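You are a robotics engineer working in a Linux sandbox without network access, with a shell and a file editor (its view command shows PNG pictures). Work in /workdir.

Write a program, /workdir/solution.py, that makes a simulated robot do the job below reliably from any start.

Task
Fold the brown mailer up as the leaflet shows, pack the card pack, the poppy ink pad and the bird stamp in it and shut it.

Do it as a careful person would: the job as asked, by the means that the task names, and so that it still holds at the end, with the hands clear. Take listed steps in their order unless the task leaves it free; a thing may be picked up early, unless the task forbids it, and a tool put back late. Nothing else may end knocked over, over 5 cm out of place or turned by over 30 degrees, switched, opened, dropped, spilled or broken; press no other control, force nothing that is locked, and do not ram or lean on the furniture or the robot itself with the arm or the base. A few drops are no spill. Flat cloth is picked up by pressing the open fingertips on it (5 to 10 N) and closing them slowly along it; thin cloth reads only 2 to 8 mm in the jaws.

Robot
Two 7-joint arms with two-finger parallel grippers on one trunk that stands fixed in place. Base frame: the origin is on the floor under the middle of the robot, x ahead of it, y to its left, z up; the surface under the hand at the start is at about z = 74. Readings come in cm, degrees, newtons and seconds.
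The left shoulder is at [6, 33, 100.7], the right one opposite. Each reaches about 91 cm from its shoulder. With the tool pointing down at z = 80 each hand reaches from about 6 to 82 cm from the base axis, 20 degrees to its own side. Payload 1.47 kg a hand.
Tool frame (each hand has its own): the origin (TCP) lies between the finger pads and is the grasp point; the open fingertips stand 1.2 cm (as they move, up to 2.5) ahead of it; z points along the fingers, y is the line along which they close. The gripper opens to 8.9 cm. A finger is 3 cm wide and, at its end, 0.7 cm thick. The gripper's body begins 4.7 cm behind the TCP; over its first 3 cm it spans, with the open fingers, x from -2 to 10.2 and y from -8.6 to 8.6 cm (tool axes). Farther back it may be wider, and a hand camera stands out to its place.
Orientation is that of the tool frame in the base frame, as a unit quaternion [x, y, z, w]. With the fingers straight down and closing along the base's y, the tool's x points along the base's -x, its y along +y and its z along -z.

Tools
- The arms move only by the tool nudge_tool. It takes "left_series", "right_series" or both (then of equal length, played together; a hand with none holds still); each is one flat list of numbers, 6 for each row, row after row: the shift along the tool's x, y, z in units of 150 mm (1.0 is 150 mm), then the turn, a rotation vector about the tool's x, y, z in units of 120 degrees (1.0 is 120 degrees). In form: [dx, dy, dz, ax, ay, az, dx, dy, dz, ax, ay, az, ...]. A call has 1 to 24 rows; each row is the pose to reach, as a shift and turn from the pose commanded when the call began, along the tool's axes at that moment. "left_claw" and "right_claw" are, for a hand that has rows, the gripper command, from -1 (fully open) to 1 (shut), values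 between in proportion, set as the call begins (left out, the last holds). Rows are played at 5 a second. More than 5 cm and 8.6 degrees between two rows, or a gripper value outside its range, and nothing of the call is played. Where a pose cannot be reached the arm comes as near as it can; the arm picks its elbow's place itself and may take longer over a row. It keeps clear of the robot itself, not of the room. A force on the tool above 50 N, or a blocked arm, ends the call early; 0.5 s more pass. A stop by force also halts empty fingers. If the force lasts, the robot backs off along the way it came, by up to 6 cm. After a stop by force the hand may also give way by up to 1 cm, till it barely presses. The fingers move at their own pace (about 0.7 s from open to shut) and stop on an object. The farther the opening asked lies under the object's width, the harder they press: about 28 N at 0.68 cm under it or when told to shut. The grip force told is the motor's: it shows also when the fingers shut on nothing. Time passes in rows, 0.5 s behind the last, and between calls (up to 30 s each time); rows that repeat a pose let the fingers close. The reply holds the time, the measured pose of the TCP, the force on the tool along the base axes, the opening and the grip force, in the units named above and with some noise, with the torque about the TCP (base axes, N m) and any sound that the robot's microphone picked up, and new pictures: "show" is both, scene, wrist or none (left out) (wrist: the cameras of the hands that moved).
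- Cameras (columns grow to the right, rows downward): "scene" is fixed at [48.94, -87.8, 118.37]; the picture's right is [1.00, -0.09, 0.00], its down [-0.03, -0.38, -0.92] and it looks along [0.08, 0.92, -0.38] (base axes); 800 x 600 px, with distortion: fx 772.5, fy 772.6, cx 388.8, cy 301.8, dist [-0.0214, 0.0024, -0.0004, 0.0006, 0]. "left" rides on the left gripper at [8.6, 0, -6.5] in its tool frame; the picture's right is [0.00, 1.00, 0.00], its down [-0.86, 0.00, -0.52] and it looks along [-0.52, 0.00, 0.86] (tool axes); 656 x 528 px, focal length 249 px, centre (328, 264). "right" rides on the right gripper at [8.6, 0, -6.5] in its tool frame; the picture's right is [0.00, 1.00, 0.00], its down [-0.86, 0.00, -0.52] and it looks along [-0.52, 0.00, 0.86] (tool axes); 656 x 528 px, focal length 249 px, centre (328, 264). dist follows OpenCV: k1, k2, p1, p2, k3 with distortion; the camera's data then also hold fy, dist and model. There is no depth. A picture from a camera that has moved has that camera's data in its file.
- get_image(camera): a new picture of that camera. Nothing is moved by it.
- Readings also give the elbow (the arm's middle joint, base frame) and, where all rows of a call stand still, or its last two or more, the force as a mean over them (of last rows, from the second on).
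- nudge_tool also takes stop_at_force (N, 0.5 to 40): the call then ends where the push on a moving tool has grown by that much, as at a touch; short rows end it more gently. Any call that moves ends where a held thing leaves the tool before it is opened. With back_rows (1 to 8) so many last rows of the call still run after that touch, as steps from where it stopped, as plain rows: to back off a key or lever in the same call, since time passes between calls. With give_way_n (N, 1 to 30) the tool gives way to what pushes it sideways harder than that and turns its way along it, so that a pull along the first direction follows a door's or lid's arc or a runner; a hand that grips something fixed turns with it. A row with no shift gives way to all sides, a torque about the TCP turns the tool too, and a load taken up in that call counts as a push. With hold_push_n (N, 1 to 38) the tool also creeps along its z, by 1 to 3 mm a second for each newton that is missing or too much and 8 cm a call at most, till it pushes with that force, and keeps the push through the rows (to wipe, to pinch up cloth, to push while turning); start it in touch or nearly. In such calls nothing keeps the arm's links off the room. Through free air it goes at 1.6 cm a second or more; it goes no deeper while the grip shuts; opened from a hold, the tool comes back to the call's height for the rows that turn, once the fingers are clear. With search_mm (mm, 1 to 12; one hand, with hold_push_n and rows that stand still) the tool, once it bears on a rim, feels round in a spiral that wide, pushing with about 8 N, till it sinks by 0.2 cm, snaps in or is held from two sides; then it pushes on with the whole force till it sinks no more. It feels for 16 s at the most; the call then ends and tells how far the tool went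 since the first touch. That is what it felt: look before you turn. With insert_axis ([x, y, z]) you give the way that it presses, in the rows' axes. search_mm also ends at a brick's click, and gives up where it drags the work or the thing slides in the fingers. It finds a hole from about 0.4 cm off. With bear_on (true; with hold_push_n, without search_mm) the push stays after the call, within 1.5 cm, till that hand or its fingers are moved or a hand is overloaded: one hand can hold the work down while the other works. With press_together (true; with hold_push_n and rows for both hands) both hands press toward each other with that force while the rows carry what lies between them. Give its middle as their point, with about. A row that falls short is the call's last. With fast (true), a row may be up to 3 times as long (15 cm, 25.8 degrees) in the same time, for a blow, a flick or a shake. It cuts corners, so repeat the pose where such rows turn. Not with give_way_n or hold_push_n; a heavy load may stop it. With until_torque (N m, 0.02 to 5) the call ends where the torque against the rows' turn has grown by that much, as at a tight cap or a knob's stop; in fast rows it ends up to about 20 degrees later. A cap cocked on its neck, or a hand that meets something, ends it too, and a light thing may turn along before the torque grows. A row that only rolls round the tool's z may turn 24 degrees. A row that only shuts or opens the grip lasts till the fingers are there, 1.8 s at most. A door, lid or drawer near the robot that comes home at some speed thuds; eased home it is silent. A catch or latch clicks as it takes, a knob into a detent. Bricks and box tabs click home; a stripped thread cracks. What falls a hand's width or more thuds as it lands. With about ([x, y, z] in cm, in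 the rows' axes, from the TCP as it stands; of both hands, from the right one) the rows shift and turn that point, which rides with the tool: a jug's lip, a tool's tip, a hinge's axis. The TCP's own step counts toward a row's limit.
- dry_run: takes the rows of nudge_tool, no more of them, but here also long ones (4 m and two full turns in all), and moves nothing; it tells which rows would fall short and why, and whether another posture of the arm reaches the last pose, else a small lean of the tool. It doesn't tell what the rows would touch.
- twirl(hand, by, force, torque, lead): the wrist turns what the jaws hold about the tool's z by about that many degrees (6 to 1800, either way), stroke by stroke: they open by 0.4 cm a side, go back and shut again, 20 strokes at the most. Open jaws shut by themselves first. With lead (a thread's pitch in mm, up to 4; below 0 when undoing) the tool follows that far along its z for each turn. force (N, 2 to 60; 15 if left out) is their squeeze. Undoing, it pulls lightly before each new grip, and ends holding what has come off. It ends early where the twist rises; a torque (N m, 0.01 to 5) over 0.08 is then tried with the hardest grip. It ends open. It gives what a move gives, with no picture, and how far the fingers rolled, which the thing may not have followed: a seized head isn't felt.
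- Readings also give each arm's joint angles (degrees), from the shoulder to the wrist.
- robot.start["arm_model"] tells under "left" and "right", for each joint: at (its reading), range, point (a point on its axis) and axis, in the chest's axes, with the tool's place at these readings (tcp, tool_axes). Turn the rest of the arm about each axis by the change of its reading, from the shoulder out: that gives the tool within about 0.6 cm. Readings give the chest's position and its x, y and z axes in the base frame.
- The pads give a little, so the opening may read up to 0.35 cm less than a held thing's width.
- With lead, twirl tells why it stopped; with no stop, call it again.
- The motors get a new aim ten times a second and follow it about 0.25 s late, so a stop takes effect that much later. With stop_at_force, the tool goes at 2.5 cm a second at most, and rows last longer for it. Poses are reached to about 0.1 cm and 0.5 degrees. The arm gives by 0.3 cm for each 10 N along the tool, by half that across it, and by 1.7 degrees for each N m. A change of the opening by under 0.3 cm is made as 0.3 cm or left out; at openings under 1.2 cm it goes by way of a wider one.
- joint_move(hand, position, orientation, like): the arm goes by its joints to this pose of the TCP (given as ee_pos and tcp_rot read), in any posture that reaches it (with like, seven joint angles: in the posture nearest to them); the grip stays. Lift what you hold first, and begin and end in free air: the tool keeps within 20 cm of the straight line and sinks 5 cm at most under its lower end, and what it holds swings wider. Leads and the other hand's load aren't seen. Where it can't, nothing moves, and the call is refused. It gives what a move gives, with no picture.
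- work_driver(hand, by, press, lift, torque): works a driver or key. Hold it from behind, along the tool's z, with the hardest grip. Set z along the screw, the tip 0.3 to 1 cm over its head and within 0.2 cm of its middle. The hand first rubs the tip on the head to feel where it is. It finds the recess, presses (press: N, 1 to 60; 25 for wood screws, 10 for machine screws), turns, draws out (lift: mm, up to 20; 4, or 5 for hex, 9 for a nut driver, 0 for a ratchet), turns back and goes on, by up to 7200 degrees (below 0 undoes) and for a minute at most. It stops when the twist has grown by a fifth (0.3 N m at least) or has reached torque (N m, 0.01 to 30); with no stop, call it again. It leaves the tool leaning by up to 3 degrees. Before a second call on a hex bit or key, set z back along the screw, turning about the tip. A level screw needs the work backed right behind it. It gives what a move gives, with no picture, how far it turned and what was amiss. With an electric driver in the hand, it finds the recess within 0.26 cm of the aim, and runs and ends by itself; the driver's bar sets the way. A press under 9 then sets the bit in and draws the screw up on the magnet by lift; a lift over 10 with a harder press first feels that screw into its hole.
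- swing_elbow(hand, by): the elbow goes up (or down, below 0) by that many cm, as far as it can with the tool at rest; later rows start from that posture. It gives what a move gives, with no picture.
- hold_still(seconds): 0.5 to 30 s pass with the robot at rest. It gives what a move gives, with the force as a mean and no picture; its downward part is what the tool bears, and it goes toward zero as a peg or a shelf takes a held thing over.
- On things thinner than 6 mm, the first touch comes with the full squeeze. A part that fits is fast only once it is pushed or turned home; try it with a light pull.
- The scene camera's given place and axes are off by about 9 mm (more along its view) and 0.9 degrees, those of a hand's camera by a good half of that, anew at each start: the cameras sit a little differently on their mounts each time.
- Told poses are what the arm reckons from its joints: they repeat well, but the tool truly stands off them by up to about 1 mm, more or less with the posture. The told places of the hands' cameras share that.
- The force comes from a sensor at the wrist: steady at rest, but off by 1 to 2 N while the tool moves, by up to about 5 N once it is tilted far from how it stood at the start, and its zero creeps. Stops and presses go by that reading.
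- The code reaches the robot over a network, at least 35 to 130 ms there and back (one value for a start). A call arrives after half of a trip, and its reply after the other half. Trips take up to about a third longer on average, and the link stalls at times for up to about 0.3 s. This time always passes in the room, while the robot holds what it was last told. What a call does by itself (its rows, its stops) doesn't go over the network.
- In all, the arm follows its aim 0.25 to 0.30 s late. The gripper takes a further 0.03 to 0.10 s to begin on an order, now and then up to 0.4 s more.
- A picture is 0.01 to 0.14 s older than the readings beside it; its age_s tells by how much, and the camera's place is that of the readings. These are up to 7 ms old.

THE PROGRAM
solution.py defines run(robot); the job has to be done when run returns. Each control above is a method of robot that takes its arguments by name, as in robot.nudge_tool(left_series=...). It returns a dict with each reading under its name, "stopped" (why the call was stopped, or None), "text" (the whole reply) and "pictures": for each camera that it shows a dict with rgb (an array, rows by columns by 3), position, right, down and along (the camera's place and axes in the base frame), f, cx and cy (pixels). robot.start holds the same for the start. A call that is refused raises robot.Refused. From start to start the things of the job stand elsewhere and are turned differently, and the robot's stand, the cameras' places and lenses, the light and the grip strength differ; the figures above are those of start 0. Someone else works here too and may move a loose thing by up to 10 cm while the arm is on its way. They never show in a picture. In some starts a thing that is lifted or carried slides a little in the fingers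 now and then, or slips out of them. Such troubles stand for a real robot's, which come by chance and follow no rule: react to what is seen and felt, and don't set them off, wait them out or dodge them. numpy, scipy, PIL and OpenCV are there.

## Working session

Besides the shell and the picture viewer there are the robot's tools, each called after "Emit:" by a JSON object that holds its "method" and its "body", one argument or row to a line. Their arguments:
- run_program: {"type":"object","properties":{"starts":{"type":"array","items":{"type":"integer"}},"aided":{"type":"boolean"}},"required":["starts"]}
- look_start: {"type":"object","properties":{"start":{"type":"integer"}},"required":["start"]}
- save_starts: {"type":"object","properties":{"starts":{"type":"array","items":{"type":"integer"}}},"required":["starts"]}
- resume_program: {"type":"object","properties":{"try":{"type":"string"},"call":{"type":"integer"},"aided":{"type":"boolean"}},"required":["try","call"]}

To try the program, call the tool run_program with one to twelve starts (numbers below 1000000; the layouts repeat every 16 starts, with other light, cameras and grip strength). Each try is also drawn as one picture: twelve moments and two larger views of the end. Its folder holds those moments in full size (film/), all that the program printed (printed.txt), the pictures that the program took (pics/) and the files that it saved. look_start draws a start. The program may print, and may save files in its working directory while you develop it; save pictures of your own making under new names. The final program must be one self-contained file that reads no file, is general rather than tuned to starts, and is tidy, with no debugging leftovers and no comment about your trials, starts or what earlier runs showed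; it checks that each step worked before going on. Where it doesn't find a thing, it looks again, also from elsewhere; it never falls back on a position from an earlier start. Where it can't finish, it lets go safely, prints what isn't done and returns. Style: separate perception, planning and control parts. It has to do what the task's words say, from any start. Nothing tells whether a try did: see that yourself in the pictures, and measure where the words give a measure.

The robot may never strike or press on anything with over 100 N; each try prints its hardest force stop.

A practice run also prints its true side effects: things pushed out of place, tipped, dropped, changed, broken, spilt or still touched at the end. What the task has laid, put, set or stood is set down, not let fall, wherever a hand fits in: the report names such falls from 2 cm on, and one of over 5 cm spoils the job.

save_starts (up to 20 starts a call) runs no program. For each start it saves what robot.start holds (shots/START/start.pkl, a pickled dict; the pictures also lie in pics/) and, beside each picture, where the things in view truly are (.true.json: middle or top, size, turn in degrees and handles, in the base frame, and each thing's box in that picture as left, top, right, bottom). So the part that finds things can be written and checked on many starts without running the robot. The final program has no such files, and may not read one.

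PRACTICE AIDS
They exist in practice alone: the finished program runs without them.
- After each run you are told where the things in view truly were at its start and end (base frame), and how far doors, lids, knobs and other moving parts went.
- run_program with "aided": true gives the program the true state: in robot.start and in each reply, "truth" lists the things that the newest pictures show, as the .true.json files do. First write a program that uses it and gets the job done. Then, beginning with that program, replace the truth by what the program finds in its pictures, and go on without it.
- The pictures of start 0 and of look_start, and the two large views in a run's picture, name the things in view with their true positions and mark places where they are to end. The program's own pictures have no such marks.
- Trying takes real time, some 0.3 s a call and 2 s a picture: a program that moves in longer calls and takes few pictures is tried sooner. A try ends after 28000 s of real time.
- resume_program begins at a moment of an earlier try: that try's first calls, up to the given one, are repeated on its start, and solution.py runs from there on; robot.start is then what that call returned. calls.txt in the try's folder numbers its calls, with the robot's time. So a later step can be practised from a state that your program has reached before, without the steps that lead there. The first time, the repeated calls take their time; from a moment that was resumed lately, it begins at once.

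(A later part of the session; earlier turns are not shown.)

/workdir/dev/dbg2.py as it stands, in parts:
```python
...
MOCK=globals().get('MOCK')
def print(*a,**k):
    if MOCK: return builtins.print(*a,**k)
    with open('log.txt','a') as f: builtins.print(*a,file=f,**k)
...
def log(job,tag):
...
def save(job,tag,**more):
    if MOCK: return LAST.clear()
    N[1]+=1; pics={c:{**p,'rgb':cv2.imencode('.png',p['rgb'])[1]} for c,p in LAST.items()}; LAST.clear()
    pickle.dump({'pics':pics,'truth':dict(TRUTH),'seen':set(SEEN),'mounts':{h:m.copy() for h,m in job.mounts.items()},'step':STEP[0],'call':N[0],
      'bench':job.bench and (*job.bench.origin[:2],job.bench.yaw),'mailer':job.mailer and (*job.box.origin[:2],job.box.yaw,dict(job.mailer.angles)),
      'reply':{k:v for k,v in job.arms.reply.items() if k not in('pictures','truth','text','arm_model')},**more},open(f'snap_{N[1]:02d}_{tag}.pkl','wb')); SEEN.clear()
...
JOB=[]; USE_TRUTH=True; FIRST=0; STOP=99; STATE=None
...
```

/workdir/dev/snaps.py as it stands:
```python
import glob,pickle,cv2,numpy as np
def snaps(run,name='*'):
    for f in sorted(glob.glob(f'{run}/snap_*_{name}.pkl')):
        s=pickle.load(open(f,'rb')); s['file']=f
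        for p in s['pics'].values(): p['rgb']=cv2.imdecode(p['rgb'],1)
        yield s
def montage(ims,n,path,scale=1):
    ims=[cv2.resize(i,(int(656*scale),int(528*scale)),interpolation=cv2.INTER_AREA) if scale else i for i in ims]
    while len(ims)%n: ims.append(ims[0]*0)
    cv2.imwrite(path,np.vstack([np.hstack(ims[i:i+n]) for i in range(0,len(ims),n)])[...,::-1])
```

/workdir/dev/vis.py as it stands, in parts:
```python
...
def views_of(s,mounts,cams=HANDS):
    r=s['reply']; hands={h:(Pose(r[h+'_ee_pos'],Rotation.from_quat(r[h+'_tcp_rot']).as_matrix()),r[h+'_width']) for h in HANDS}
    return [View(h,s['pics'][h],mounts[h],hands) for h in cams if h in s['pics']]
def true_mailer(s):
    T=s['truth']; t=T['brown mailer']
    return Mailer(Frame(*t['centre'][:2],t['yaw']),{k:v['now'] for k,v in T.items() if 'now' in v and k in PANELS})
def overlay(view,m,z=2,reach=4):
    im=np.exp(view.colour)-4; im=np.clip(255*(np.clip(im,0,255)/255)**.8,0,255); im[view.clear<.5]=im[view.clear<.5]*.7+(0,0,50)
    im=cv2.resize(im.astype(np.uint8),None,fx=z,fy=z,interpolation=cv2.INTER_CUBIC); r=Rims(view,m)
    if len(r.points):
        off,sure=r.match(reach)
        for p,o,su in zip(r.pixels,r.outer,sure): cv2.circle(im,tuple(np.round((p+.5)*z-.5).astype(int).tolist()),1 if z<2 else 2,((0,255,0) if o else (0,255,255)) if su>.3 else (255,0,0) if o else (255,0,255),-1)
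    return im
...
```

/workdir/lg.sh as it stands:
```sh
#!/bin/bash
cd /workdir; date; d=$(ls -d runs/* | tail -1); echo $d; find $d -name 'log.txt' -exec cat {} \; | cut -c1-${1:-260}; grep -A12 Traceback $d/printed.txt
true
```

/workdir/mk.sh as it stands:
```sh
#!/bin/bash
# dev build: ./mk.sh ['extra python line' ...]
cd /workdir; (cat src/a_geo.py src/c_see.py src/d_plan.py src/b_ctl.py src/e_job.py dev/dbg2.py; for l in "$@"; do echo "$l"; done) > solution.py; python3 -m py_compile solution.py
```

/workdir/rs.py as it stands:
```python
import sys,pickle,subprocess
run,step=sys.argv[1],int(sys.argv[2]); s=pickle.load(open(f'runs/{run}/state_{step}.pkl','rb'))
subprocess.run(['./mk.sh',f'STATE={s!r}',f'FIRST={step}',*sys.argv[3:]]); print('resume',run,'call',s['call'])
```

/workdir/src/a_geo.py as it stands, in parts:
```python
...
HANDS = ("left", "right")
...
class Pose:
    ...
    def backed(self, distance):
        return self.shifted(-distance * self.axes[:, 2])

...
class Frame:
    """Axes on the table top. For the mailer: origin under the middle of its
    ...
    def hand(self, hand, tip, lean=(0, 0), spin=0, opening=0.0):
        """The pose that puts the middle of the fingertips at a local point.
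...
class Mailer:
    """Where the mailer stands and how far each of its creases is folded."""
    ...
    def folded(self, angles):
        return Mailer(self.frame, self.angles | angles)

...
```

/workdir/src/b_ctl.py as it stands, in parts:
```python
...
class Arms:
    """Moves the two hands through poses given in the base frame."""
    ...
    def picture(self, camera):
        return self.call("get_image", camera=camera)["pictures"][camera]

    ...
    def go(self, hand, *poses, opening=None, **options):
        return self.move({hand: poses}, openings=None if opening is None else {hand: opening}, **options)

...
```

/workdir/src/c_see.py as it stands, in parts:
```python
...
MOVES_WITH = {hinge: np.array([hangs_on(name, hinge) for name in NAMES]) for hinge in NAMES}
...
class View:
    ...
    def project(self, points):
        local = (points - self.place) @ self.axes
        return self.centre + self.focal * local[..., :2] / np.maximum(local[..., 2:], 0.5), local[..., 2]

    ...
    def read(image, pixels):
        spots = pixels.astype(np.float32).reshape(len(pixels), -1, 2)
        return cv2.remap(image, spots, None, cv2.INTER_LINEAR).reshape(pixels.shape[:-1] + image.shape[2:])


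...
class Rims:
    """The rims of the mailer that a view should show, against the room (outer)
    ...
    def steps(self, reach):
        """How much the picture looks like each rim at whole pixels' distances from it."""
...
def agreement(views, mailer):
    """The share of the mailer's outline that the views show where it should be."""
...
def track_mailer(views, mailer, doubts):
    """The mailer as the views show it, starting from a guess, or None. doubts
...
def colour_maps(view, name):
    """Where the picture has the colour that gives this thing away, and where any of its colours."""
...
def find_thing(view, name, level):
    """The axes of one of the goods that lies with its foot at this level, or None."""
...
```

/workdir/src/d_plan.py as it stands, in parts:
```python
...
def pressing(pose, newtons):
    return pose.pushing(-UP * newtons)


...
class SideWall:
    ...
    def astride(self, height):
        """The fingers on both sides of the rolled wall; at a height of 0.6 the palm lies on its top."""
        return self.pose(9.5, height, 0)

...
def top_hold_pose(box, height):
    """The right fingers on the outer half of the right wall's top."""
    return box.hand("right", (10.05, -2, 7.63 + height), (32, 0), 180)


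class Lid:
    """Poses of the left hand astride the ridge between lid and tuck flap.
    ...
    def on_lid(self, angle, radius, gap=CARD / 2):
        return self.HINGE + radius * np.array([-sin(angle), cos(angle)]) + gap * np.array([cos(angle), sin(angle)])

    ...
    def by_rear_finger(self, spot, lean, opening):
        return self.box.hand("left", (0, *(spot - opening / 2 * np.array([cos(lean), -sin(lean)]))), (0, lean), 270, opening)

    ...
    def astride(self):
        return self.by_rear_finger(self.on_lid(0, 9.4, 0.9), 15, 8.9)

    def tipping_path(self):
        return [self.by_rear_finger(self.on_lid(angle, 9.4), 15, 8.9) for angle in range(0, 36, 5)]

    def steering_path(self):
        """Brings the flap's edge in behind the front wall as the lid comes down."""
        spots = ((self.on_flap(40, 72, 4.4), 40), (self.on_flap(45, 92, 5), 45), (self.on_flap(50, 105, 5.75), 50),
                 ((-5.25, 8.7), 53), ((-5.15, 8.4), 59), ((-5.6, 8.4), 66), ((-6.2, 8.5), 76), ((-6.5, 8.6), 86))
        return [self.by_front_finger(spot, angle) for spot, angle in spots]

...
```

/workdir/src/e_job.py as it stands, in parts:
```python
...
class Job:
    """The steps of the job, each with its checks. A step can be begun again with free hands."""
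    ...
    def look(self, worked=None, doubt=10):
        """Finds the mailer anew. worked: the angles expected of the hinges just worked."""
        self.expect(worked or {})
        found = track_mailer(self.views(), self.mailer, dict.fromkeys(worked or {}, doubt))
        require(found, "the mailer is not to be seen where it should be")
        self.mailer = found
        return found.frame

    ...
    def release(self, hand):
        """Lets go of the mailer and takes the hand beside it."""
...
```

```bash
cd /workdir && cut -c1-230 runs/048_start1/log.txt | grep -v '^[1-4]:look' | head -70; ls runs/048_start0/film; grep -n "" runs/048_start0/calls.txt | sed -n 156,168p | cut -c1-200
```

```text
2:held #61 t113 |l[-15.3 2.0 1.4] F[3 -4 29] w6.17 |r[-4.7 -3.4 3.1] F[-1 -2 4] | F=138 rfe=-5 lfe=-5 c=(49.9,27.1,-91,0) <row 1 (left hand): held thing left tool; commanded p>
5:look17 e(0.0,0.0,0) a0.82  #127 t212 |l[-9.5 0.0 1.7] F[-0 -0 -0] w0.32 | F=82 lfe=90 B=83 lbe=90
5:seated #130 t217 |l[-9.5 -0.1 1.7] F[0 -0 1] w0.29 | ro=14 rt=7 ri=6 c=(50.2,27.1,-91,1)
5:look18 e(0.1,-0.1,0) a0.91 rt+3 #134 t222 |l[-9.4 0.1 1.7] F[-1 -0 0] w0.32 |r[10.8 -0.3 9.6] F[0 0 -0] | rfe=89 ro=88 rt=4 ri=3 rbe=89 c=(50.0,27.2,-91,0)
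5:screwed #138 t226 |l[-9.4 0.1 1.3] F[-1 1 1] w0.32 |r[10.8 -0.4 9.6] F[0 0 -0] | B=87
5:creased #139 t229 |l[-9.4 0.0 1.3] F[-2 -0 3] w0.32 |r[7.3 -0.3 7.1] F[0 0 4] | F=86 ro=90 rt=99 ri=9 c=(49.9,27.3,-92,0)
5:closed #146 t240 |l[-9.4 0.1 1.3] F[-1 1 2] w0.32 |r[9.6 -0.8 1.8] F[-1 -1 4] w0.96 | rt=76 ri=104 c=(50.2,27.2,-90,0)
5:palm #148 t244 |l[-9.4 0.0 1.2] F[-1 1 2] w0.29 |r[9.4 -0.6 0.6] F[5 -4 16] w1.27 | rt=85 ri=94 c=(50.1,27.2,-91,0) <heard: click, click>
6:look19 e(-0.1,-0.4,-2) a0.83 F+4 #156 t254 |r[9.6 -0.7 1.5] F[2 -1 8] w0.92 | lfe=83 lbe=77
6:seated #159 t258 |r[9.6 -0.7 1.5] F[1 -1 4] w0.92 | lo=14 lt=7 li=6 c=(50.1,27.1,-91,1)
6:look20 e(-0.1,-0.1,1) a0.71  #163 t263 |l[-10.9 -0.5 9.6] F[-1 0 0] |r[9.5 -0.7 1.5] F[1 -1 2] w0.92 | lfe=89 lo=88 lt=4 li=3 lbe=89 c=(50.1,27.0,-91,0)
6:creased #164 t266 |l[-7.3 -0.5 7.0] F[-1 1 4] |r[9.6 -0.7 1.5] F[3 -1 2] w0.92 | lo=90 lt=99 li=10
6:closed #171 t277 |l[-9.6 -0.6 1.8] F[1 0 7] w0.96 |r[9.5 -0.7 1.5] F[1 1 2] w0.92 | lt=76 li=104
6:palm #173 t281 |l[-9.4 -0.6 0.5] F[-1 -8 23] w1.24 |r[9.5 -0.6 1.5] F[-1 0 1] w0.92 | lt=91 li=88 <heard: click, click>
7:look21 e(0.1,-0.0,-0) a0.74  #179 t288 |r[9.5 -0.7 1.4] F[-0 0 2] w0.92 | 
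7:look22 e(-0.0,-0.0,0) a1.00  #186 t299 | c=(54.7,15.0,-90,0)
8:find23 e(0.1,-0.0,0) #189 t304 | 
8:find24 e(-0.1,-0.1,0) #192 t310 | 
8:carried #196 t321 |r[0.0 0.6 10.6] F[0 1 -1] w5.52 | pack=(55.3,15.0,85.1,1,0)
8:find25 e(0.3,-0.1,-1) #202 t328 |r[0.1 0.5 10.7] F[0 -0 -0] w6.53 | pack=(55.2,15.1,75.1,1,0) <row 7 (right hand): force on tool changed by as much as >
9:find26 e(0.1,-0.0,0) #206 t336 | 
9:find27 e(0.1,-0.0,1) #209 t340 | 
9:carried #213 t350 |r[0.2 1.0 10.5] F[0 0 -0] w4.6 | pad=(55.7,14.9,85.0,0,0)
9:find28 e(0.2,-0.1,1) #219 t357 |r[0.2 0.8 10.7] F[0 -0 -0] w5.59 | pad=(55.7,15.0,76.7,0,0) <row 7 (right hand): force on tool changed by as much as >
10:find29 e(0.1,0.1,0) #223 t365 | 
10:find30 e(-0.1,0.1,0) #226 t370 | 
10:carried #230 t380 |r[0.2 1.0 10.5] F[0 -0 -1] w4.2 | stamp=(55.8,14.9,84.9,0,0)
10:find31 e(0.3,-0.2,-90) #236 t386 |r[0.3 1.2 10.6] F[-0 0 -0] w5.21 | stamp=(55.9,15.0,78.4,0,0) <row 7 (right hand): force on tool changed by as much as >
11:look32 e(0.0,0.0,0) a1.00  #241 t393 | 
11:look33 e(-0.1,-0.3,0) a0.95  #258 t436 |l[-4.4 -6.2 3.9] F[1 -0 6] w0.29 | F=90 B=85 tk=66 pack=(55.3,15.1,75.1,0,0) pad=(55.9,15.0,76.7,0,0) stamp=(56.1,15.0,78.4,0,0)
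12:look34 e(-0.1,-0.3,-0) a0.94  #266 t455 |l[-4.4 -6.2 3.8] F[0 0 6] w0.32 | B=88 lid=-1 rw=91
13:look35 e(-0.0,0.0,-0) a0.99  #271 t461 | 
13:look36 e(0.1,-0.3,-0) a0.85  #282 t486 |r[4.6 -6.2 3.7] F[-1 0 4] w0.29 | B=90 lw=96
14:look37 e(0.0,0.0,-0) a0.95  #287 t491 | c=(54.7,14.9,-89,0) pack=(55.3,15.0,75.1,1,0)
14:pressed #296 t514 |l[0.1 6.4 9.8] F[-1 12 38] w7.15 |r[10.7 5.7 6.8] F[2 1 0] | B=84 lid=58 tk=98 c=(47.0,15.0,-89,52) pack=(48.6,15.1,78.3,1,52) pad=(50.6,15.1,78.4,1,52) stamp=(52.7,15.1,78.5,1,52) <row 3 (left hand): held th
14:look38 e(-0.0,0.1,0) a0.79 lid+59 tk+35 #305 t551 | lt=88 li=92 lid=30 tk=55 c=(45.7,20.1,-96,0) pack=(47.5,20.0,75.1,-6,0) pad=(48.4,19.8,76.7,-6,0) stamp=(48.6,19.8,78.4,-6,0) <row 6 (left hand): held thing left tool; command
14:DONE #305 t551 | 
00_0s.png
01_18s.png
02_41s.png
03_57s.png
04_80s.png
05_101s.png
06_139s.png
07_167s.png
08_202s.png
09_239s.png
10_300s.png
11_334s.png
156:156 262.2 s get_image
157:157 262.4 s get_image
158:158 262.5 s get_image
159:159 265.5 s nudge_tool
160:160 269.3 s nudge_tool
161:161 272.0 s nudge_tool
162:162 274.2 s nudge_tool
163:163 276.9 s nudge_tool
164:164 278.2 s nudge_tool
165:165 279.2 s joint_move
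166:166 280.7 s nudge_tool
167:167 282.1 s joint_move
168:168 282.9 s nudge_tool
```

```bash
cd /workdir && grep '^14' runs/048_start1/log.txt | cut -c1-900; ls runs/048_start1/film; for s in 0 9 15; do grep '^14' runs/042_start$s/log.txt | cut -c1-330; done; sed -n 286,300p runs/048_start1/calls.txt
```

```text
14:look37 e(0.0,0.0,-0) a0.95  #287 t491 | c=(54.7,14.9,-89,0) pack=(55.3,15.0,75.1,1,0)
14:pressed #296 t514 |l[0.1 6.4 9.8] F[-1 12 38] w7.15 |r[10.7 5.7 6.8] F[2 1 0] | B=84 lid=58 tk=98 c=(47.0,15.0,-89,52) pack=(48.6,15.1,78.3,1,52) pad=(50.6,15.1,78.4,1,52) stamp=(52.7,15.1,78.5,1,52) <row 3 (left hand): held thing left tool; commanded p>
14:look38 e(-0.0,0.1,0) a0.79 lid+59 tk+35 #305 t551 | lt=88 li=92 lid=30 tk=55 c=(45.7,20.1,-96,0) pack=(47.5,20.0,75.1,-6,0) pad=(48.4,19.8,76.7,-6,0) stamp=(48.6,19.8,78.4,-6,0) <row 6 (left hand): held thing left tool; commanded p>
14:DONE #305 t551 | 
00_0s.png
01_23s.png
02_47s.png
03_86s.png
04_113s.png
05_141s.png
06_180s.png
07_223s.png
08_277s.png
09_364s.png
10_450s.png
11_551s.png
14:look38 e(-0.0,-0.0,-0) a0.98  #296 t518 | c=(49.8,14.8,-89,0) pack=(50.3,14.7,75.1,1,0)
14:steer #303 t536 |l[0.1 -2.0 14.3] F[-0 1 3] w7.05 |r[10.2 -1.9 7.2] F[1 -2 7] | lid=36 tk=78 pack=(50.2,14.8,75.1,2,0) pad=(50.5,14.8,76.7,1,0)
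14:steer #304 t537 |l[0.1 -2.1 12.5] F[0 1 2] w7.05 |r[10.2 -1.9 7.2] F[1 -2 8] | lid=42 tk=96
14:steer #305 t539 |l[0.1 -2.0 11.0] F[1 0 3] w7.05 |r[10.2 -1.9 7.2] F[0 -2 6] | lid=46 tk=107
14:steer #306 t540 |l[0.1 -1.9 10.1] F[0 0 2] w7.05 |r[10.2 -1.9 7.2] F[0 -2 7] | lid=49 tk=112
14:steer #307 t541 |l[0.2 -1.7 9.6] F[0 -2 4] w7.13 |r[10.2 -1.9 7.2] F[-0 -2 6] | lid=54
14:steer #308 t542 |l[0.1 -1.9 9.3] F[-1 1 4] w7.13 |r[10.2 -1.9 7.2] F[0 -2 7] | lid=60 tk=108
14:steer #310 t544 |l[0.1 -2.5 8.8] F[-0 3 2] w7.07 |r[10.2 -1.9 7.2] F[-1 -2 8] | lid=72 tk=103 stamp=(50.7,14.8,78.4,1,0) <row 1 (left hand): held thing left tool; commanded p>
14:steer #311 t545 |l[0.1 -2.8 8.4] F[0 1 3] w7.05 |r[10.2 -1.9 7.1] F[-1 -2 8] | lid=83 tk=96
14:pressed #312 t546 |l[0.1 -2.6 7.8] F[-1 3 7] w7.13 |r[10.3 -1.9 7.1] F[-2 -1 6] | B=91 lid=91 tk=88
14:look39 e(-0.0,-0.0,0) a0.99 lid-6 #319 t563 | lid=86 tk=93
14:DONE #319 t563 | 
14:look39 e(-0.0,-0.1,0) a0.97  #295 t493 | 
14:steer #302 t509 |l[-0.0 -2.1 14.4] F[-1 1 3] w7.05 |r[10.2 -1.9 7.2] F[1 -1 7] | lid=36 tk=78
14:steer #303 t510 |l[-0.0 -2.2 12.6] F[-2 1 2] w7.05 |r[10.2 -1.9 7.2] F[0 -1 6] | lid=41 tk=96
14:steer #304 t512 |l[0.1 -2.1 11.0] F[-1 -0 2] w7.05 |r[10.2 -1.9 7.2] F[1 -1 6] | lid=46 tk=108
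14:steer #305 t513 |l[-0.0 -2.0 10.2] F[-1 0 3] w7.08 |r[10.2 -1.9 7.2] F[1 -1 6] | lid=49 tk=112
14:steer #306 t514 |l[0.1 -1.8 9.7] F[0 -0 4] w7.12 |r[10.2 -1.9 7.2] F[1 -1 7] | lid=52
14:steer #307 t515 |l[0.0 -2.1 9.4] F[-0 -0 4] w7.12 |r[10.2 -1.9 7.2] F[1 -1 6] | lid=60 tk=107
14:steer #309 t517 |l[-0.1 -2.6 8.9] F[-1 2 3] w7.05 |r[10.2 -1.9 7.2] F[0 -2 8] | lid=71 tk=104 <row 1 (left hand): held thing left tool; commanded p>
14:steer #310 t518 |l[0.0 -2.9 8.5] F[-0 2 4] w7.08 |r[10.2 -1.9 7.2] F[-0 -2 8] | lid=82 tk=97
14:pressed #311 t519 |l[0.0 -2.7 7.8] F[-1 2 7] w7.12 |r[10.2 -1.9 7.2] F[0 -2 8] | lid=91 tk=88
14:look40 e(-0.1,-0.1,0) a0.98 lid-8 #318 t534 | tk=90
14:DONE #318 t534 | 
14:look37 e(-0.1,0.1,0) a0.95  #284 t470 | c=(49.9,15.1,-90,0) stamp=(50.8,15.0,78.4,-1,0)
14:steer #291 t487 |l[0.1 -2.0 14.3] F[1 1 2] w7.06 |r[10.2 -2.0 7.2] F[1 -2 7] | lid=37 tk=76 c=(49.8,15.2,-89,0) stamp=(50.7,15.1,78.4,0,0)
14:steer #292 t489 |l[0.0 -2.1 12.6] F[-0 1 1] w7.06 |r[10.3 -2.0 7.2] F[1 -2 7] | lid=42 tk=94
14:steer #293 t490 |l[0.1 -2.0 11.0] F[-0 -0 2] w7.1 |r[10.3 -2.0 7.2] F[1 -2 7] | lid=46 tk=107
14:steer #294 t491 |l[0.0 -1.9 10.3] F[-0 0 3] w7.1 |r[10.3 -2.0 7.2] F[1 -2 7] | lid=48 tk=113
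14:steer #295 t492 |l[0.1 -1.7 9.7] F[-0 -1 5] w7.14 |r[10.3 -2.0 7.2] F[1 -2 7] | lid=52
14:steer #296 t493 |l[0.1 -2.0 9.4] F[-0 -1 6] w7.14 |r[10.3 -2.0 7.2] F[1 -2 7] | lid=59 tk=107
14:steer #298 t495 |l[0.0 -2.5 8.9] F[-1 1 3] w7.06 |r[10.3 -2.0 7.2] F[1 -2 8] | lid=71 tk=104 <row 1 (left hand): held thing left tool; commanded p>
14:steer #299 t496 |l[0.0 -2.8 8.5] F[-1 1 3] w7.06 |r[10.3 -2.0 7.2] F[1 -1 8] | lid=82 tk=97
14:pressed #300 t497 |l[0.0 -2.6 7.8] F[-2 2 6] w7.14 |r[10.3 -2.0 7.2] F[1 -2 8] | lid=91 tk=88
14:look38 e(-0.0,0.1,-0) a0.99 lid-5 #307 t512 | lid=87 tk=93
14:DONE #307 t512 | 
286 491.5 s get_image
287 491.7 s get_image
288 495.6 s nudge_tool
289 496.9 s nudge_tool
290 502.4 s nudge_tool
291 503.8 s nudge_tool
292 506.1 s nudge_tool
293 507.1 s nudge_tool
294 508.2 s nudge_tool
295 512.3 s nudge_tool
296 513.6 s nudge_tool
297 534.2 s hold_still
298 536.2 s nudge_tool
299 537.1 s nudge_tool
300 542.6 s nudge_tool
```

```bash
cd /workdir && cat >> dev/dbg2.py <<'E'
FINE={}
_go=Arms.go
def _dbg_go(s,hand,*poses,**k):
    fn=sys._getframe(1).f_code.co_name
    if fn not in FINE or MOCK: return _go(s,hand,*poses,**k)
    n=FINE[fn]
    for i in range(0,len(poses),n):
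        r=_go(s,hand,*poses[i:i+n],**k); log(JOB[0],f'L{sys._getframe(1).f_lineno}.{i}')
        if r: break
    return r
Arms.go=_dbg_go
E
python3 rs.py 048_start1 14 'USE_TRUTH=False' "FINE={'shut_lid':1}" 'TRIES=1'
```

```text
resume 048_start1 call 282
```

Emit:
{"method": "resume_program", "body": {
  "try": "048_start1",
  "call": 282,
  "aided": true
}}

```text
start 1: the program ran to its end; ended at 564 s after 40 calls; force stops 0; side effects: none; picture: runs/049_start1/film.png
truly, at the start (base frame, cm): brown mailer middle [57.9, 19.8, 74.1], turned -87.0 degrees; card pack middle [71.3, -19.5, 75.2], turned -63.0 degrees; brown mailer inside top [58.3, 19.8, 74.3], turned -87.0 degrees; poppy ink pad middle [63.0, -23.2, 75.2], turned -70.0 degrees; bird stamp middle [55.3, -26.7, 75.3], turned -60.0 degrees; brown mailer front wall middle [48.1, 19.2, 74.1], turned to 0.0 degrees (shut 90.0, open 0.0); brown mailer right front ear middle [48.9, 7.0, 74.1], turned to -0.0 degrees (shut 90.0, open 0.0); brown mailer left front ear middle [47.5, 31.5, 74.1], turned to -0.0 degrees (shut 90.0, open 0.0); brown mailer right outer wall middle [58.7, 6.3, 74.1], turned to 0.0 degrees (shut 90.0, open 0.0); order tray middle [63.5, -23.0, 74.6], turned -66.0 degrees; brown mailer right wall top middle [58.9, 2.3, 74.1], turned to 0.0 degrees (shut 90.0, open 0.0); brown mailer left outer wall middle [57.1, 33.3, 74.1], turned to 0.0 degrees (shut 90.0, open 0.0); brown mailer right inner wall middle [59.1, -1.6, 74.1], turned to 0.0 degrees (shut 90.0, open 0.0); brown mailer left wall top middle [56.9, 37.2, 74.1], turned to 0.0 degrees (shut 90.0, open 0.0); brown mailer back wall middle [67.7, 20.3, 74.1], turned to -0.0 degrees (shut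 90.0, open 0.0); brown mailer right back ear middle [68.2, 8.1, 74.1], turned to 0.0 degrees (shut 90.0, open 0.0)
truly, at the end (base frame, cm): brown mailer left wall top middle [54.6, 24.5, 81.4], turned to 91.0 degrees (shut 90.0, open 0.0); brown mailer right wall top middle [54.8, 5.5, 81.5], turned to 85.8 degrees (shut 90.0, open 0.0); brown mailer left outer wall middle [54.6, 24.9, 77.8], turned to 89.6 degrees (shut 90.0, open 0.0); brown mailer right outer wall middle [54.8, 5.2, 77.8], turned to 89.6 degrees (shut 90.0, open 0.0); brown mailer right inner wall middle [54.8, 5.9, 77.9], turned to 93.7 degrees (shut 90.0, open 0.0); brown mailer right lid wing middle [54.9, 6.4, 78.5], turned to 91.0 degrees (shut 90.0, open 0.0); brown mailer left lid wing middle [54.7, 23.4, 78.5], turned to 95.9 degrees (shut 90.0, open 0.0); order tray middle [63.5, -23.0, 74.6], turned -66.0 degrees; brown mailer lid middle [54.7, 15.0, 81.2], turned to 91.2 degrees (shut 90.0, open 0.0); brown mailer tuck flap middle [48.8, 14.9, 77.7], turned to 88.5 degrees (shut 90.0, open 0.0); brown mailer front wall middle [48.5, 14.9, 77.8], turned to 89.2 degrees (shut 90.0, open 0.0); brown mailer back wall middle [60.8, 15.1, 77.8], turned to 91.0 degrees (shut 90.0, open 0.0)
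truly, parts that move: brown mailer front wall turns from 90 (shut) to 0 (open) degrees: 0 at the start, -5 to 138 on the way, 89.2 at the end; brown mailer right front ear turns from 90 (shut) to 0 (open) degrees: -0 at the start, -4.8 to 151.5 on the way, 89.5 at the end; brown mailer left front ear turns from 90 (shut) to 0 (open) degrees: -0 at the start, -4.8 to 145.3 on the way, 89.5 at the end; brown mailer right outer wall turns from 90 (shut) to 0 (open) degrees: 0 at the start, 0 to 90.3 on the way, 89.6 at the end; brown mailer right wall top turns from 90 (shut) to 0 (open) degrees: 0 at the start, 0 to 99.6 on the way, 85.8 at the end; brown mailer left outer wall turns from 90 (shut) to 0 (open) degrees: 0 at the start, 0 to 90.3 on the way, 89.6 at the end; brown mailer right inner wall turns from 90 (shut) to 0 (open) degrees: 0 at the start, 0 to 104.1 on the way, 93.7 at the end; brown mailer left wall top turns from 90 (shut) to 0 (open) degrees: 0 at the start, 0 to 98.8 on the way, 91 at the end
```

```bash
cd /workdir; cut -c1-200 runs/049_start1/log.txt
```

```text
14:look1 e(0.0,-0.1,0) a0.96 tk+63 #287 t491 | rfe=90 F=90 ri=94 rt=86 ro=90 rbe=90 rw=91 B=90 lfe=90 li=88 lw=96 lt=91 lo=90 lbe=90 c=(54.8,15.0,-90,0) pack=(55.3,15.0,75.1,0,0) pad=(55.9,15.0,76.7,0
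14:L1523.0 #288 t495 | tk=66
14:L1523.1 #289 t496 |r[10.1 -1.9 10.5] F[0 -0 -0] | 
14:L1523.2 #290 t497 |r[10.1 -2.0 8.3] F[0 0 -0] | 
14:L1524.0 #291 t498 |r[10.3 -1.9 7.2] F[1 -2 8] | 
14:L1525.0 #292 t502 |r[10.3 -1.9 7.1] F[1 -2 8] | 
14:L1525.1 #293 t504 |l[0.1 4.6 24.8] F[-0 -0 -0] w8.88 |r[10.3 -1.9 7.1] F[-0 -2 8] | 
14:L1525.2 #294 t506 |l[-0.0 2.8 18.1] F[-0 -0 0] w8.88 |r[10.3 -1.9 7.1] F[0 -2 8] | 
14:L1526.0 #295 t506 |l[0.1 2.0 18.1] F[-0 -0 -0] w8.88 |r[10.3 -1.9 7.1] F[0 -2 8] | 
14:L1526.1 #296 t507 |l[0.1 1.1 18.1] F[0 1 -0] w8.88 |r[10.3 -1.9 7.1] F[0 -2 8] | lid=5
14:L1526.2 #297 t508 |l[0.1 0.4 18.0] F[0 1 -0] w8.88 |r[10.3 -1.9 7.1] F[0 -2 8] | lid=9
14:L1526.3 #298 t509 |l[0.1 -0.4 17.8] F[-0 2 1] w8.88 |r[10.3 -1.9 7.1] F[0 -2 8] | lid=12
14:L1526.4 #299 t510 |l[0.1 -1.2 17.6] F[-0 2 1] w8.88 |r[10.3 -1.9 7.1] F[0 -1 8] | lid=17 pack=(55.3,15.0,75.1,1,0)
14:L1526.5 #300 t511 |l[0.1 -1.9 17.3] F[-0 2 1] w8.88 |r[10.3 -1.9 7.1] F[0 -2 8] | lid=22
14:L1526.6 #301 t512 |l[0.1 -2.7 16.9] F[0 2 2] w8.88 |r[10.3 -1.9 7.1] F[0 -1 8] | lid=27
14:L1526.7 #302 t513 |l[0.1 -3.4 16.5] F[1 2 1] w8.88 |r[10.3 -1.9 7.1] F[0 -2 8] | lid=32
14:L1527.0 #303 t514 |l[0.0 -2.5 16.0] F[-0 1 2] w7.03 |r[10.3 -2.0 7.1] F[0 -1 8] | c=(54.7,15.0,-89,0)
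14:L1527.1 #304 t515 |l[0.0 -2.5 16.0] F[-0 1 2] w7.03 |r[10.3 -2.0 7.1] F[0 -1 8] | 
14:L1528.0 #305 t516 |l[0.1 -2.1 14.5] F[0 0 2] w7.03 |r[10.3 -2.0 7.1] F[0 -2 8] | lid=36 tk=76
14:L1528.1 #306 t518 |l[0.1 -2.2 12.6] F[-0 -1 2] w7.03 |r[10.3 -2.0 7.1] F[0 -1 8] | lid=41 tk=95
14:L1528.2 #307 t520 |l[0.1 -2.1 11.1] F[1 0 2] w7.03 |r[10.3 -2.0 7.1] F[0 -1 8] | lid=46 tk=107
14:L1528.3 #308 t521 |l[0.1 -2.0 10.2] F[1 -1 2] w7.03 |r[10.3 -2.0 7.1] F[-0 -1 7] | lid=49 tk=112
14:L1528.4 #309 t522 |l[0.1 -1.7 9.7] F[-0 -0 4] w7.15 |r[10.3 -2.0 7.1] F[0 -2 8] | lid=51
14:L1528.5 #310 t523 |l[0.1 -2.1 9.4] F[1 -3 6] w7.12 |r[10.3 -2.0 7.1] F[0 -2 8] | lid=58 tk=107
14:L1528.6 #312 t525 |l[0.0 -2.6 8.9] F[0 -0 4] w7.03 |r[10.3 -2.0 7.2] F[-0 -1 7] | lid=71 tk=104 <row 1 (left hand): held thing left tool; commanded p>
14:L1528.7 #313 t526 |l[0.0 -2.9 8.5] F[0 1 3] w7.03 |r[10.3 -2.0 7.1] F[-0 -1 7] | lid=82 tk=97
14:L1529.0 #314 t527 |l[0.1 -2.5 7.6] F[-0 3 8] w7.12 |r[10.3 -2.0 7.1] F[-0 -1 7] | lid=91 tk=88
14:pressed #314 t527 |l[0.1 -2.5 7.6] F[-0 3 8] w7.12 |r[10.3 -2.0 7.1] F[-0 -1 7] | 
14:L1532.0 #316 t550 |l[0.0 -3.0 10.1] F[-0 -0 0] w7.0 |r[10.3 -2.0 7.1] F[-0 -1 7] | 
14:look2 e(-0.0,-0.0,-0) a0.99 lid-9 #322 t563 | 
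14:DONE #322 t563 | 
```

```bash
cd /workdir && ls runs/049_start1/film
python3 - <<'E'
import cv2,numpy as np
ims=[cv2.imread(f'/workdir/runs/048_start0/film/{n}') for n in ('09_239s.png','10_300s.png')]
print(ims[0].shape)
cv2.imwrite('/workdir/v/m.png',np.hstack([cv2.resize(i,(600,450)) for i in ims]))
E
```

```text
00_0s.png
01_23s.png
02_47s.png
03_86s.png
04_113s.png
05_141s.png
06_180s.png
07_223s.png
08_277s.png
09_364s.png
10_450s.png
11_564s.png
(400, 640, 3)
```

View /workdir/v/m.png

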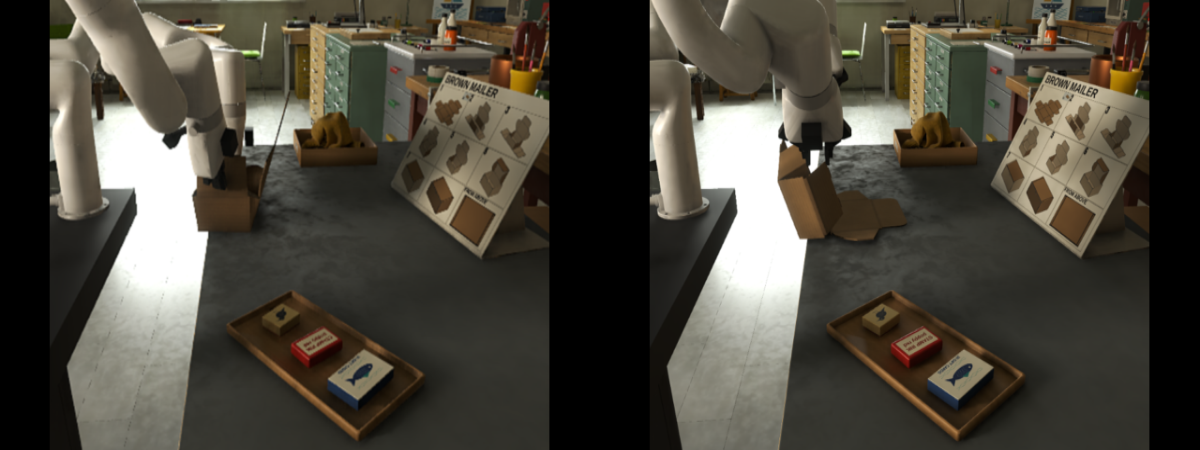

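```bash
cd /workdir && cat > /tmp/x.py <<'E'
def _shut(self):
    self.release("right")
    arms, box = self.arms, self.look()
    lid, beside = Lid(box), box.hand("right", (17, -2, 14), (32, 0), 180)
    arms.go("right", beside, top_hold_pose(box, 3), top_hold_pose(box, 0.7), opening=0)
    arms.go("right", pressing(top_hold_pose(box, 0), 15), step=0.6)
    arms.go("left", box.hand("left", (-18, -2, 27), (-10, 0), 200), lid.astride().backed(7), lid.astride(), opening=8.9)
    arms.go("left", *lid.tipping_path())
    arms.go("left", *[lid.by_rear_finger(lid.on_lid(37, 9.2), 15, Lid.OPENING)] * 2, opening=Lid.OPENING)
    self.mark('tipped')
    P=lid.steering_path()
    arms.go("left", *P[:6], step=0.5); self.mark('5')
    for c in ('scene',*HANDS): arms.picture(c)
    save(self,'x')
    arms.go("left", P[6], step=0.5); self.mark('6')
    arms.go("left", P[7], step=0.5); self.mark('7')
Job.shut_lid=_shut
E
python3 rs.py 048_start1 14 'USE_TRUTH=False' "$(cat /tmp/x.py)" 'TRIES=1'
```

```text
resume 048_start1 call 282
```

Emit:
{"method": "resume_program", "body": {
  "try": "048_start1",
  "call": 282,
  "aided": true
}}

```text
start 1: the program ran to its end; ended at 515 s after 17 calls; force stops 0; side effects: order box lid is still touched; order box right side is still touched; order box right roll is still touched; picture: runs/050_start1/film.png
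truly, at the start (base frame, cm): brown mailer middle [57.9, 19.8, 74.1], turned -87.0 degrees; card pack middle [71.3, -19.5, 75.2], turned -63.0 degrees; brown mailer inside top [58.3, 19.8, 74.3], turned -87.0 degrees; poppy ink pad middle [63.0, -23.2, 75.2], turned -70.0 degrees; bird stamp middle [55.3, -26.7, 75.3], turned -60.0 degrees; brown mailer front wall middle [48.1, 19.2, 74.1], turned to 0.0 degrees (shut 90.0, open 0.0); brown mailer right front ear middle [48.9, 7.0, 74.1], turned to -0.0 degrees (shut 90.0, open 0.0); brown mailer left front ear middle [47.5, 31.5, 74.1], turned to -0.0 degrees (shut 90.0, open 0.0); brown mailer right outer wall middle [58.7, 6.3, 74.1], turned to 0.0 degrees (shut 90.0, open 0.0); order tray middle [63.5, -23.0, 74.6], turned -66.0 degrees; brown mailer right wall top middle [58.9, 2.3, 74.1], turned to 0.0 degrees (shut 90.0, open 0.0); brown mailer left outer wall middle [57.1, 33.3, 74.1], turned to 0.0 degrees (shut 90.0, open 0.0); brown mailer right inner wall middle [59.1, -1.6, 74.1], turned to 0.0 degrees (shut 90.0, open 0.0); brown mailer left wall top middle [56.9, 37.2, 74.1], turned to 0.0 degrees (shut 90.0, open 0.0); brown mailer back wall middle [67.7, 20.3, 74.1], turned to -0.0 degrees (shut 90.0, open 0.0); brown mailer right back ear middle [68.2, 8.1, 74.1], turned to 0.0 degrees (shut 90.0, open 0.0)
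truly, at the end (base frame, cm): brown mailer middle [54.8, 15.0, 74.1], turned -90.0 degrees; brown mailer right wall top middle [54.8, 5.5, 81.5], turned to 85.7 degrees (shut 90.0, open 0.0); brown mailer lid middle [54.8, 15.0, 82.2], turned to 81.6 degrees (shut 90.0, open 0.0); brown mailer right lid wing middle [54.5, 6.4, 79.5], turned to 91.0 degrees (shut 90.0, open 0.0); brown mailer tuck flap middle [48.9, 15.0, 79.7], turned to 97.2 degrees (shut 90.0, open 0.0); brown mailer right outer wall middle [54.8, 5.2, 77.8], turned to 89.6 degrees (shut 90.0, open 0.0); brown mailer right inner wall middle [54.8, 5.9, 77.9], turned to 93.7 degrees (shut 90.0, open 0.0); brown mailer front wall middle [48.6, 15.0, 77.8], turned to 89.7 degrees (shut 90.0, open 0.0); brown mailer left lid wing middle [54.4, 23.4, 79.5], turned to 95.9 degrees (shut 90.0, open 0.0); brown mailer left wall top middle [54.7, 24.5, 81.4], turned to 91.0 degrees (shut 90.0, open 0.0); brown mailer back wall middle [60.8, 15.1, 77.8], turned to 91.0 degrees (shut 90.0, open 0.0); brown mailer left inner wall middle [54.7, 24.2, 77.8], turned to 88.4 degrees (shut 90.0, open 0.0); brown mailer left front ear middle [51.3, 24.5, 77.7], turned to 89.6 degrees (shut 90.0, open 0.0); brown mailer left outer wall middle [54.7, 24.9, 77.8], turned to 89.6 degrees (shut 90.0, open 0.0); order tray middle [63.5, -23.0, 74.6], turned -66.0 degrees
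truly, parts that move: brown mailer front wall turns from 90 (shut) to 0 (open) degrees: 0 at the start, 0 to 89.8 on the way, 89.7 at the end; brown mailer right front ear turns from 90 (shut) to 0 (open) degrees: -0 at the start, -0 to 89.7 on the way, 89.6 at the end; brown mailer left front ear turns from 90 (shut) to 0 (open) degrees: -0 at the start, -0 to 89.6 on the way, 89.6 at the end; brown mailer right outer wall turns from 90 (shut) to 0 (open) degrees: 0 at the start, 0 to 90.1 on the way, 89.6 at the end; brown mailer right wall top turns from 90 (shut) to 0 (open) degrees: 0 at the start, 0 to 85.7 on the way, 85.7 at the end; brown mailer left outer wall turns from 90 (shut) to 0 (open) degrees: 0 at the start, 0 to 89.6 on the way, 89.6 at the end; brown mailer right inner wall turns from 90 (shut) to 0 (open) degrees: 0 at the start, 0 to 93.7 on the way, 93.7 at the end; brown mailer left wall top turns from 90 (shut) to 0 (open) degrees: 0 at the start, 0 to 91 on the way, 91 at the end
```

```bash
cd /workdir && ./lg.sh 330
```

```text
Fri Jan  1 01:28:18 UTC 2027
runs/050_start1
14:look1 e(-0.0,-0.0,0) a0.95 lbe+90 tk+63 #287 t492 | rfe=90 F=90 ri=94 rt=86 ro=90 rbe=90 rw=91 B=90 lfe=90 li=88 lw=96 lt=91 lo=90 c=(54.8,15.0,-90,0) pack=(55.3,15.0,75.1,0,0) pad=(55.9,15.0,76.7,0,0) stamp=(56.1,14.9,78.4,0,0)
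14:tipped #293 t509 |l[0.1 -2.6 15.9] F[-1 1 2] w7.03 |r[10.3 -1.9 7.1] F[0 -2 7] | lid=34 tk=66 pack=(55.3,15.0,75.1,1,0)
14:5 #294 t512 |l[0.1 -2.1 9.4] F[-0 -1 5] w7.08 |r[10.3 -1.9 7.1] F[0 -2 7] | lid=59 tk=107
14:6 #298 t514 |l[0.1 -2.7 9.0] F[-0 0 5] w7.03 |r[10.3 -1.9 7.1] F[0 -2 8] | lid=70 tk=104
14:7 #299 t515 |l[0.1 -3.0 8.5] F[-1 1 2] w7.03 |r[10.3 -1.9 7.1] F[0 -2 8] | lid=82 tk=97
14:DONE #299 t515 |l[0.1 -3.0 8.5] F[-1 1 2] w7.03 |r[10.3 -1.9 7.1] F[0 -2 8] | 
```

```bash
cd /workdir && cat > /tmp/t.py <<'E'
exec(open('/workdir/dev/vis.py').read())
ims=[]
for run,idx in (('runs/049_start1',-1),('runs/042_start0',-1),('runs/042_start9',-1),('runs/048_start1',-1)):
    s=list(snaps(run,'look'))[-1]; V=views_of(s,s['mounts']); T=true_mailer(s)
    m=Mailer(Frame(*s['mailer'][:3]),s['mailer'][3])
    if 'lid' in s['truth']: print(run,'true lid',s['truth']['lid']['now'],{k:round(v) for k,v in m.angles.items() if k in('lid','back wall','front wall','tuck flap')})
    for a in (30,50,70,78,82,86,88,90,92):
        g=m.folded({'lid':a,'back wall':90,'front wall':90})
        tot=0;n=0
        for v in V:
            r=Rims(v,g); st=r.steps(3).max(axis=1); k=MOVES_WITH['lid'][r.panels]; tot+=(np.clip(st,0,.5)-.25)[k].sum(); n+=k.sum()
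        print('  ',a,round(tot,1),n,round(agreement(V,g),2),end=';')
    print()
    if len(ims)<4:
        f=track_mailer(V,m,{'lid':8}); print({k:round(v) for k,v in f.angles.items() if k in('lid','back wall','front wall','tuck flap')})
        ims+=[overlay(v,f,2)[100:700,300:1000] for v in V]
montage(ims,2,'v/m.png',0)
E
python3 /tmp/t.py
```

```text
runs/049_start1 true lid 91.2 {'front wall': 90, 'back wall': 90, 'lid': 85, 'tuck flap': 90}
   30 5.9 145 0.95;   50 -0.8 138 0.86;   70 34.0 171 0.98;   78 37.5 164 0.99;   82 38.7 165 1.0;   86 38.9 177 0.99;   88 29.3 171 0.93;   90 16.6 67 1.0;   92 14.8 67 0.99;
{'front wall': 89, 'back wall': 91, 'lid': 82, 'tuck flap': 90}
runs/042_start0 true lid 86.5 {'front wall': 90, 'back wall': 89, 'lid': 85, 'tuck flap': 90}
   30 7.1 146 0.95;   50 -1.0 137 0.86;   70 32.8 168 0.99;   78 35.3 159 0.99;   82 35.0 162 0.97;   86 21.0 172 0.88;   88 3.9 161 0.8;   90 12.1 64 0.97;   92 10.8 62 0.96;
{'front wall': 89, 'back wall': 91, 'lid': 81, 'tuck flap': 88}
runs/042_start9 true lid 89.7 {'front wall': 90, 'back wall': 89, 'lid': 85, 'tuck flap': 90}
   30 3.6 153 0.93;   50 -2.9 144 0.84;   70 33.8 180 0.97;   78 37.6 176 0.98;   82 39.7 187 0.98;   86 33.5 183 0.94;   88 15.4 166 0.85;   90 15.2 67 0.98;   92 12.9 65 0.97;
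runs/048_start1 true lid 30.1 {'front wall': 90, 'back wall': 90, 'lid': 85, 'tuck flap': 90}
   30 -28.1 144 0.01;   50 -29.3 139 0.01;   70 -37.0 172 0.01;   78 -35.8 163 0.01;   82 -34.2 163 0.02;   86 -32.3 169 0.05;   88 -32.4 173 0.06;   90 -15.3 68 0.03;   92 -16.4 67 0.02;
```

View /workdir/v/m.png

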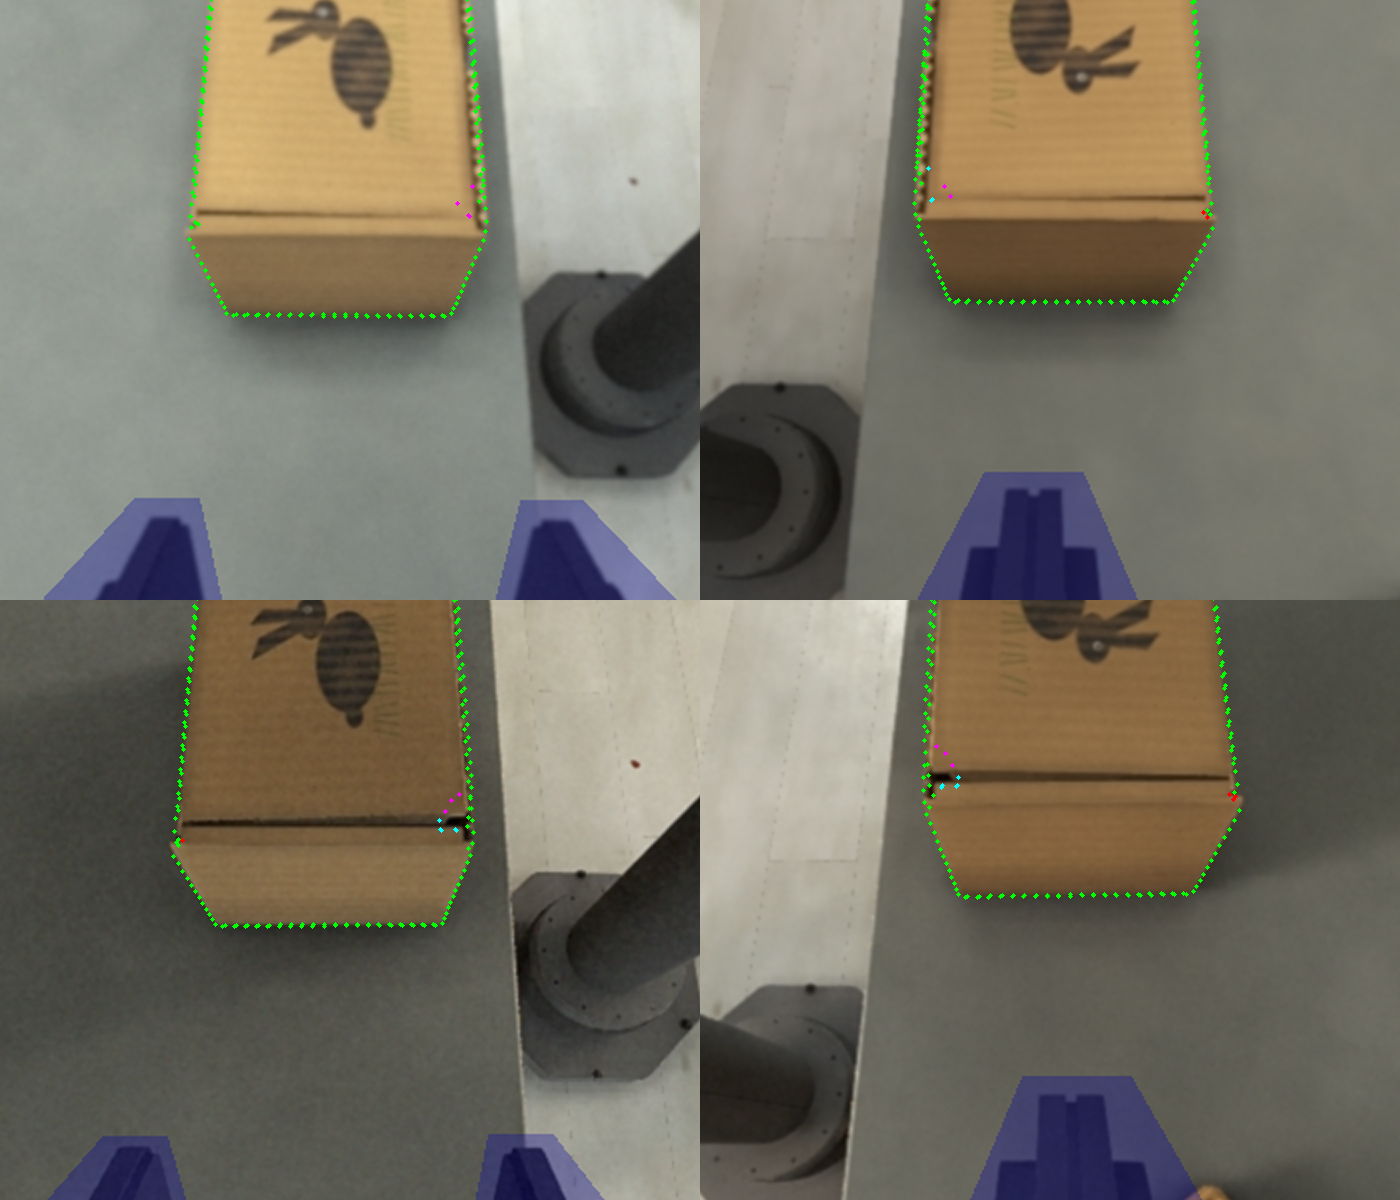

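```bash
cd /workdir && cat > /tmp/t.py <<'E'
exec(open('/workdir/dev/vis.py').read())
ims=[]
for run in sorted(glob.glob('runs/04[28]_start*')):
  for s in snaps(run,'find'):
    if s['name']!='card pack' or s['level']>74.35: continue
    v=views_of(s,s['mounts'],['right'])[0]; t=s['truth'][s['name']]
    p=v.project(np.array(t['centre']))[0].astype(int); sl=np.s_[max(p[1]-90,0):p[1]+90,p[0]-110:p[0]+110]
    tell,col=colour_maps(v,s['name']); g=find_thing(v,s['name'],s['level'])
    print(run,g and (g.origin[:2]-t['centre'][:2]).round(1), 'warmth',np.percentile(v.warmth[p[1]-25:p[1]+25,p[0]-40:p[0]+40],[10,50,90]).round(2),'box',np.percentile(v.warmth[sl],[70,90]).round(2))
    ims.append(np.vstack([s['pics']['right']['rgb'][sl],(np.dstack([col,tell,v.clear*.3])[sl]*255).astype(np.uint8)]))
montage(ims,len(ims),'v/m.png',0)
E
python3 /tmp/t.py
```

```text
runs/042_start0 None warmth [-0.2   0.57  0.61] box [0.94 1.  ]
runs/042_start1 [0.  0.2] warmth [-0.64  0.2   0.22] box [0.13 0.24]
runs/042_start13 None warmth [0.18 0.5  0.78] box [0.76 0.79]
runs/042_start15 [ 0.4 -0.1] warmth [-0.66  0.28  0.31] box [0.78 0.81]
runs/042_start9 None warmth [-0.42  0.37  0.43] box [0.8  0.86]
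runs/048_start1 [ 0.3 -0.1] warmth [-0.63  0.28  0.31] box [0.78 0.87]
runs/048_start9 None warmth [-0.42  0.35  0.43] box [0.81 0.9 ]
```

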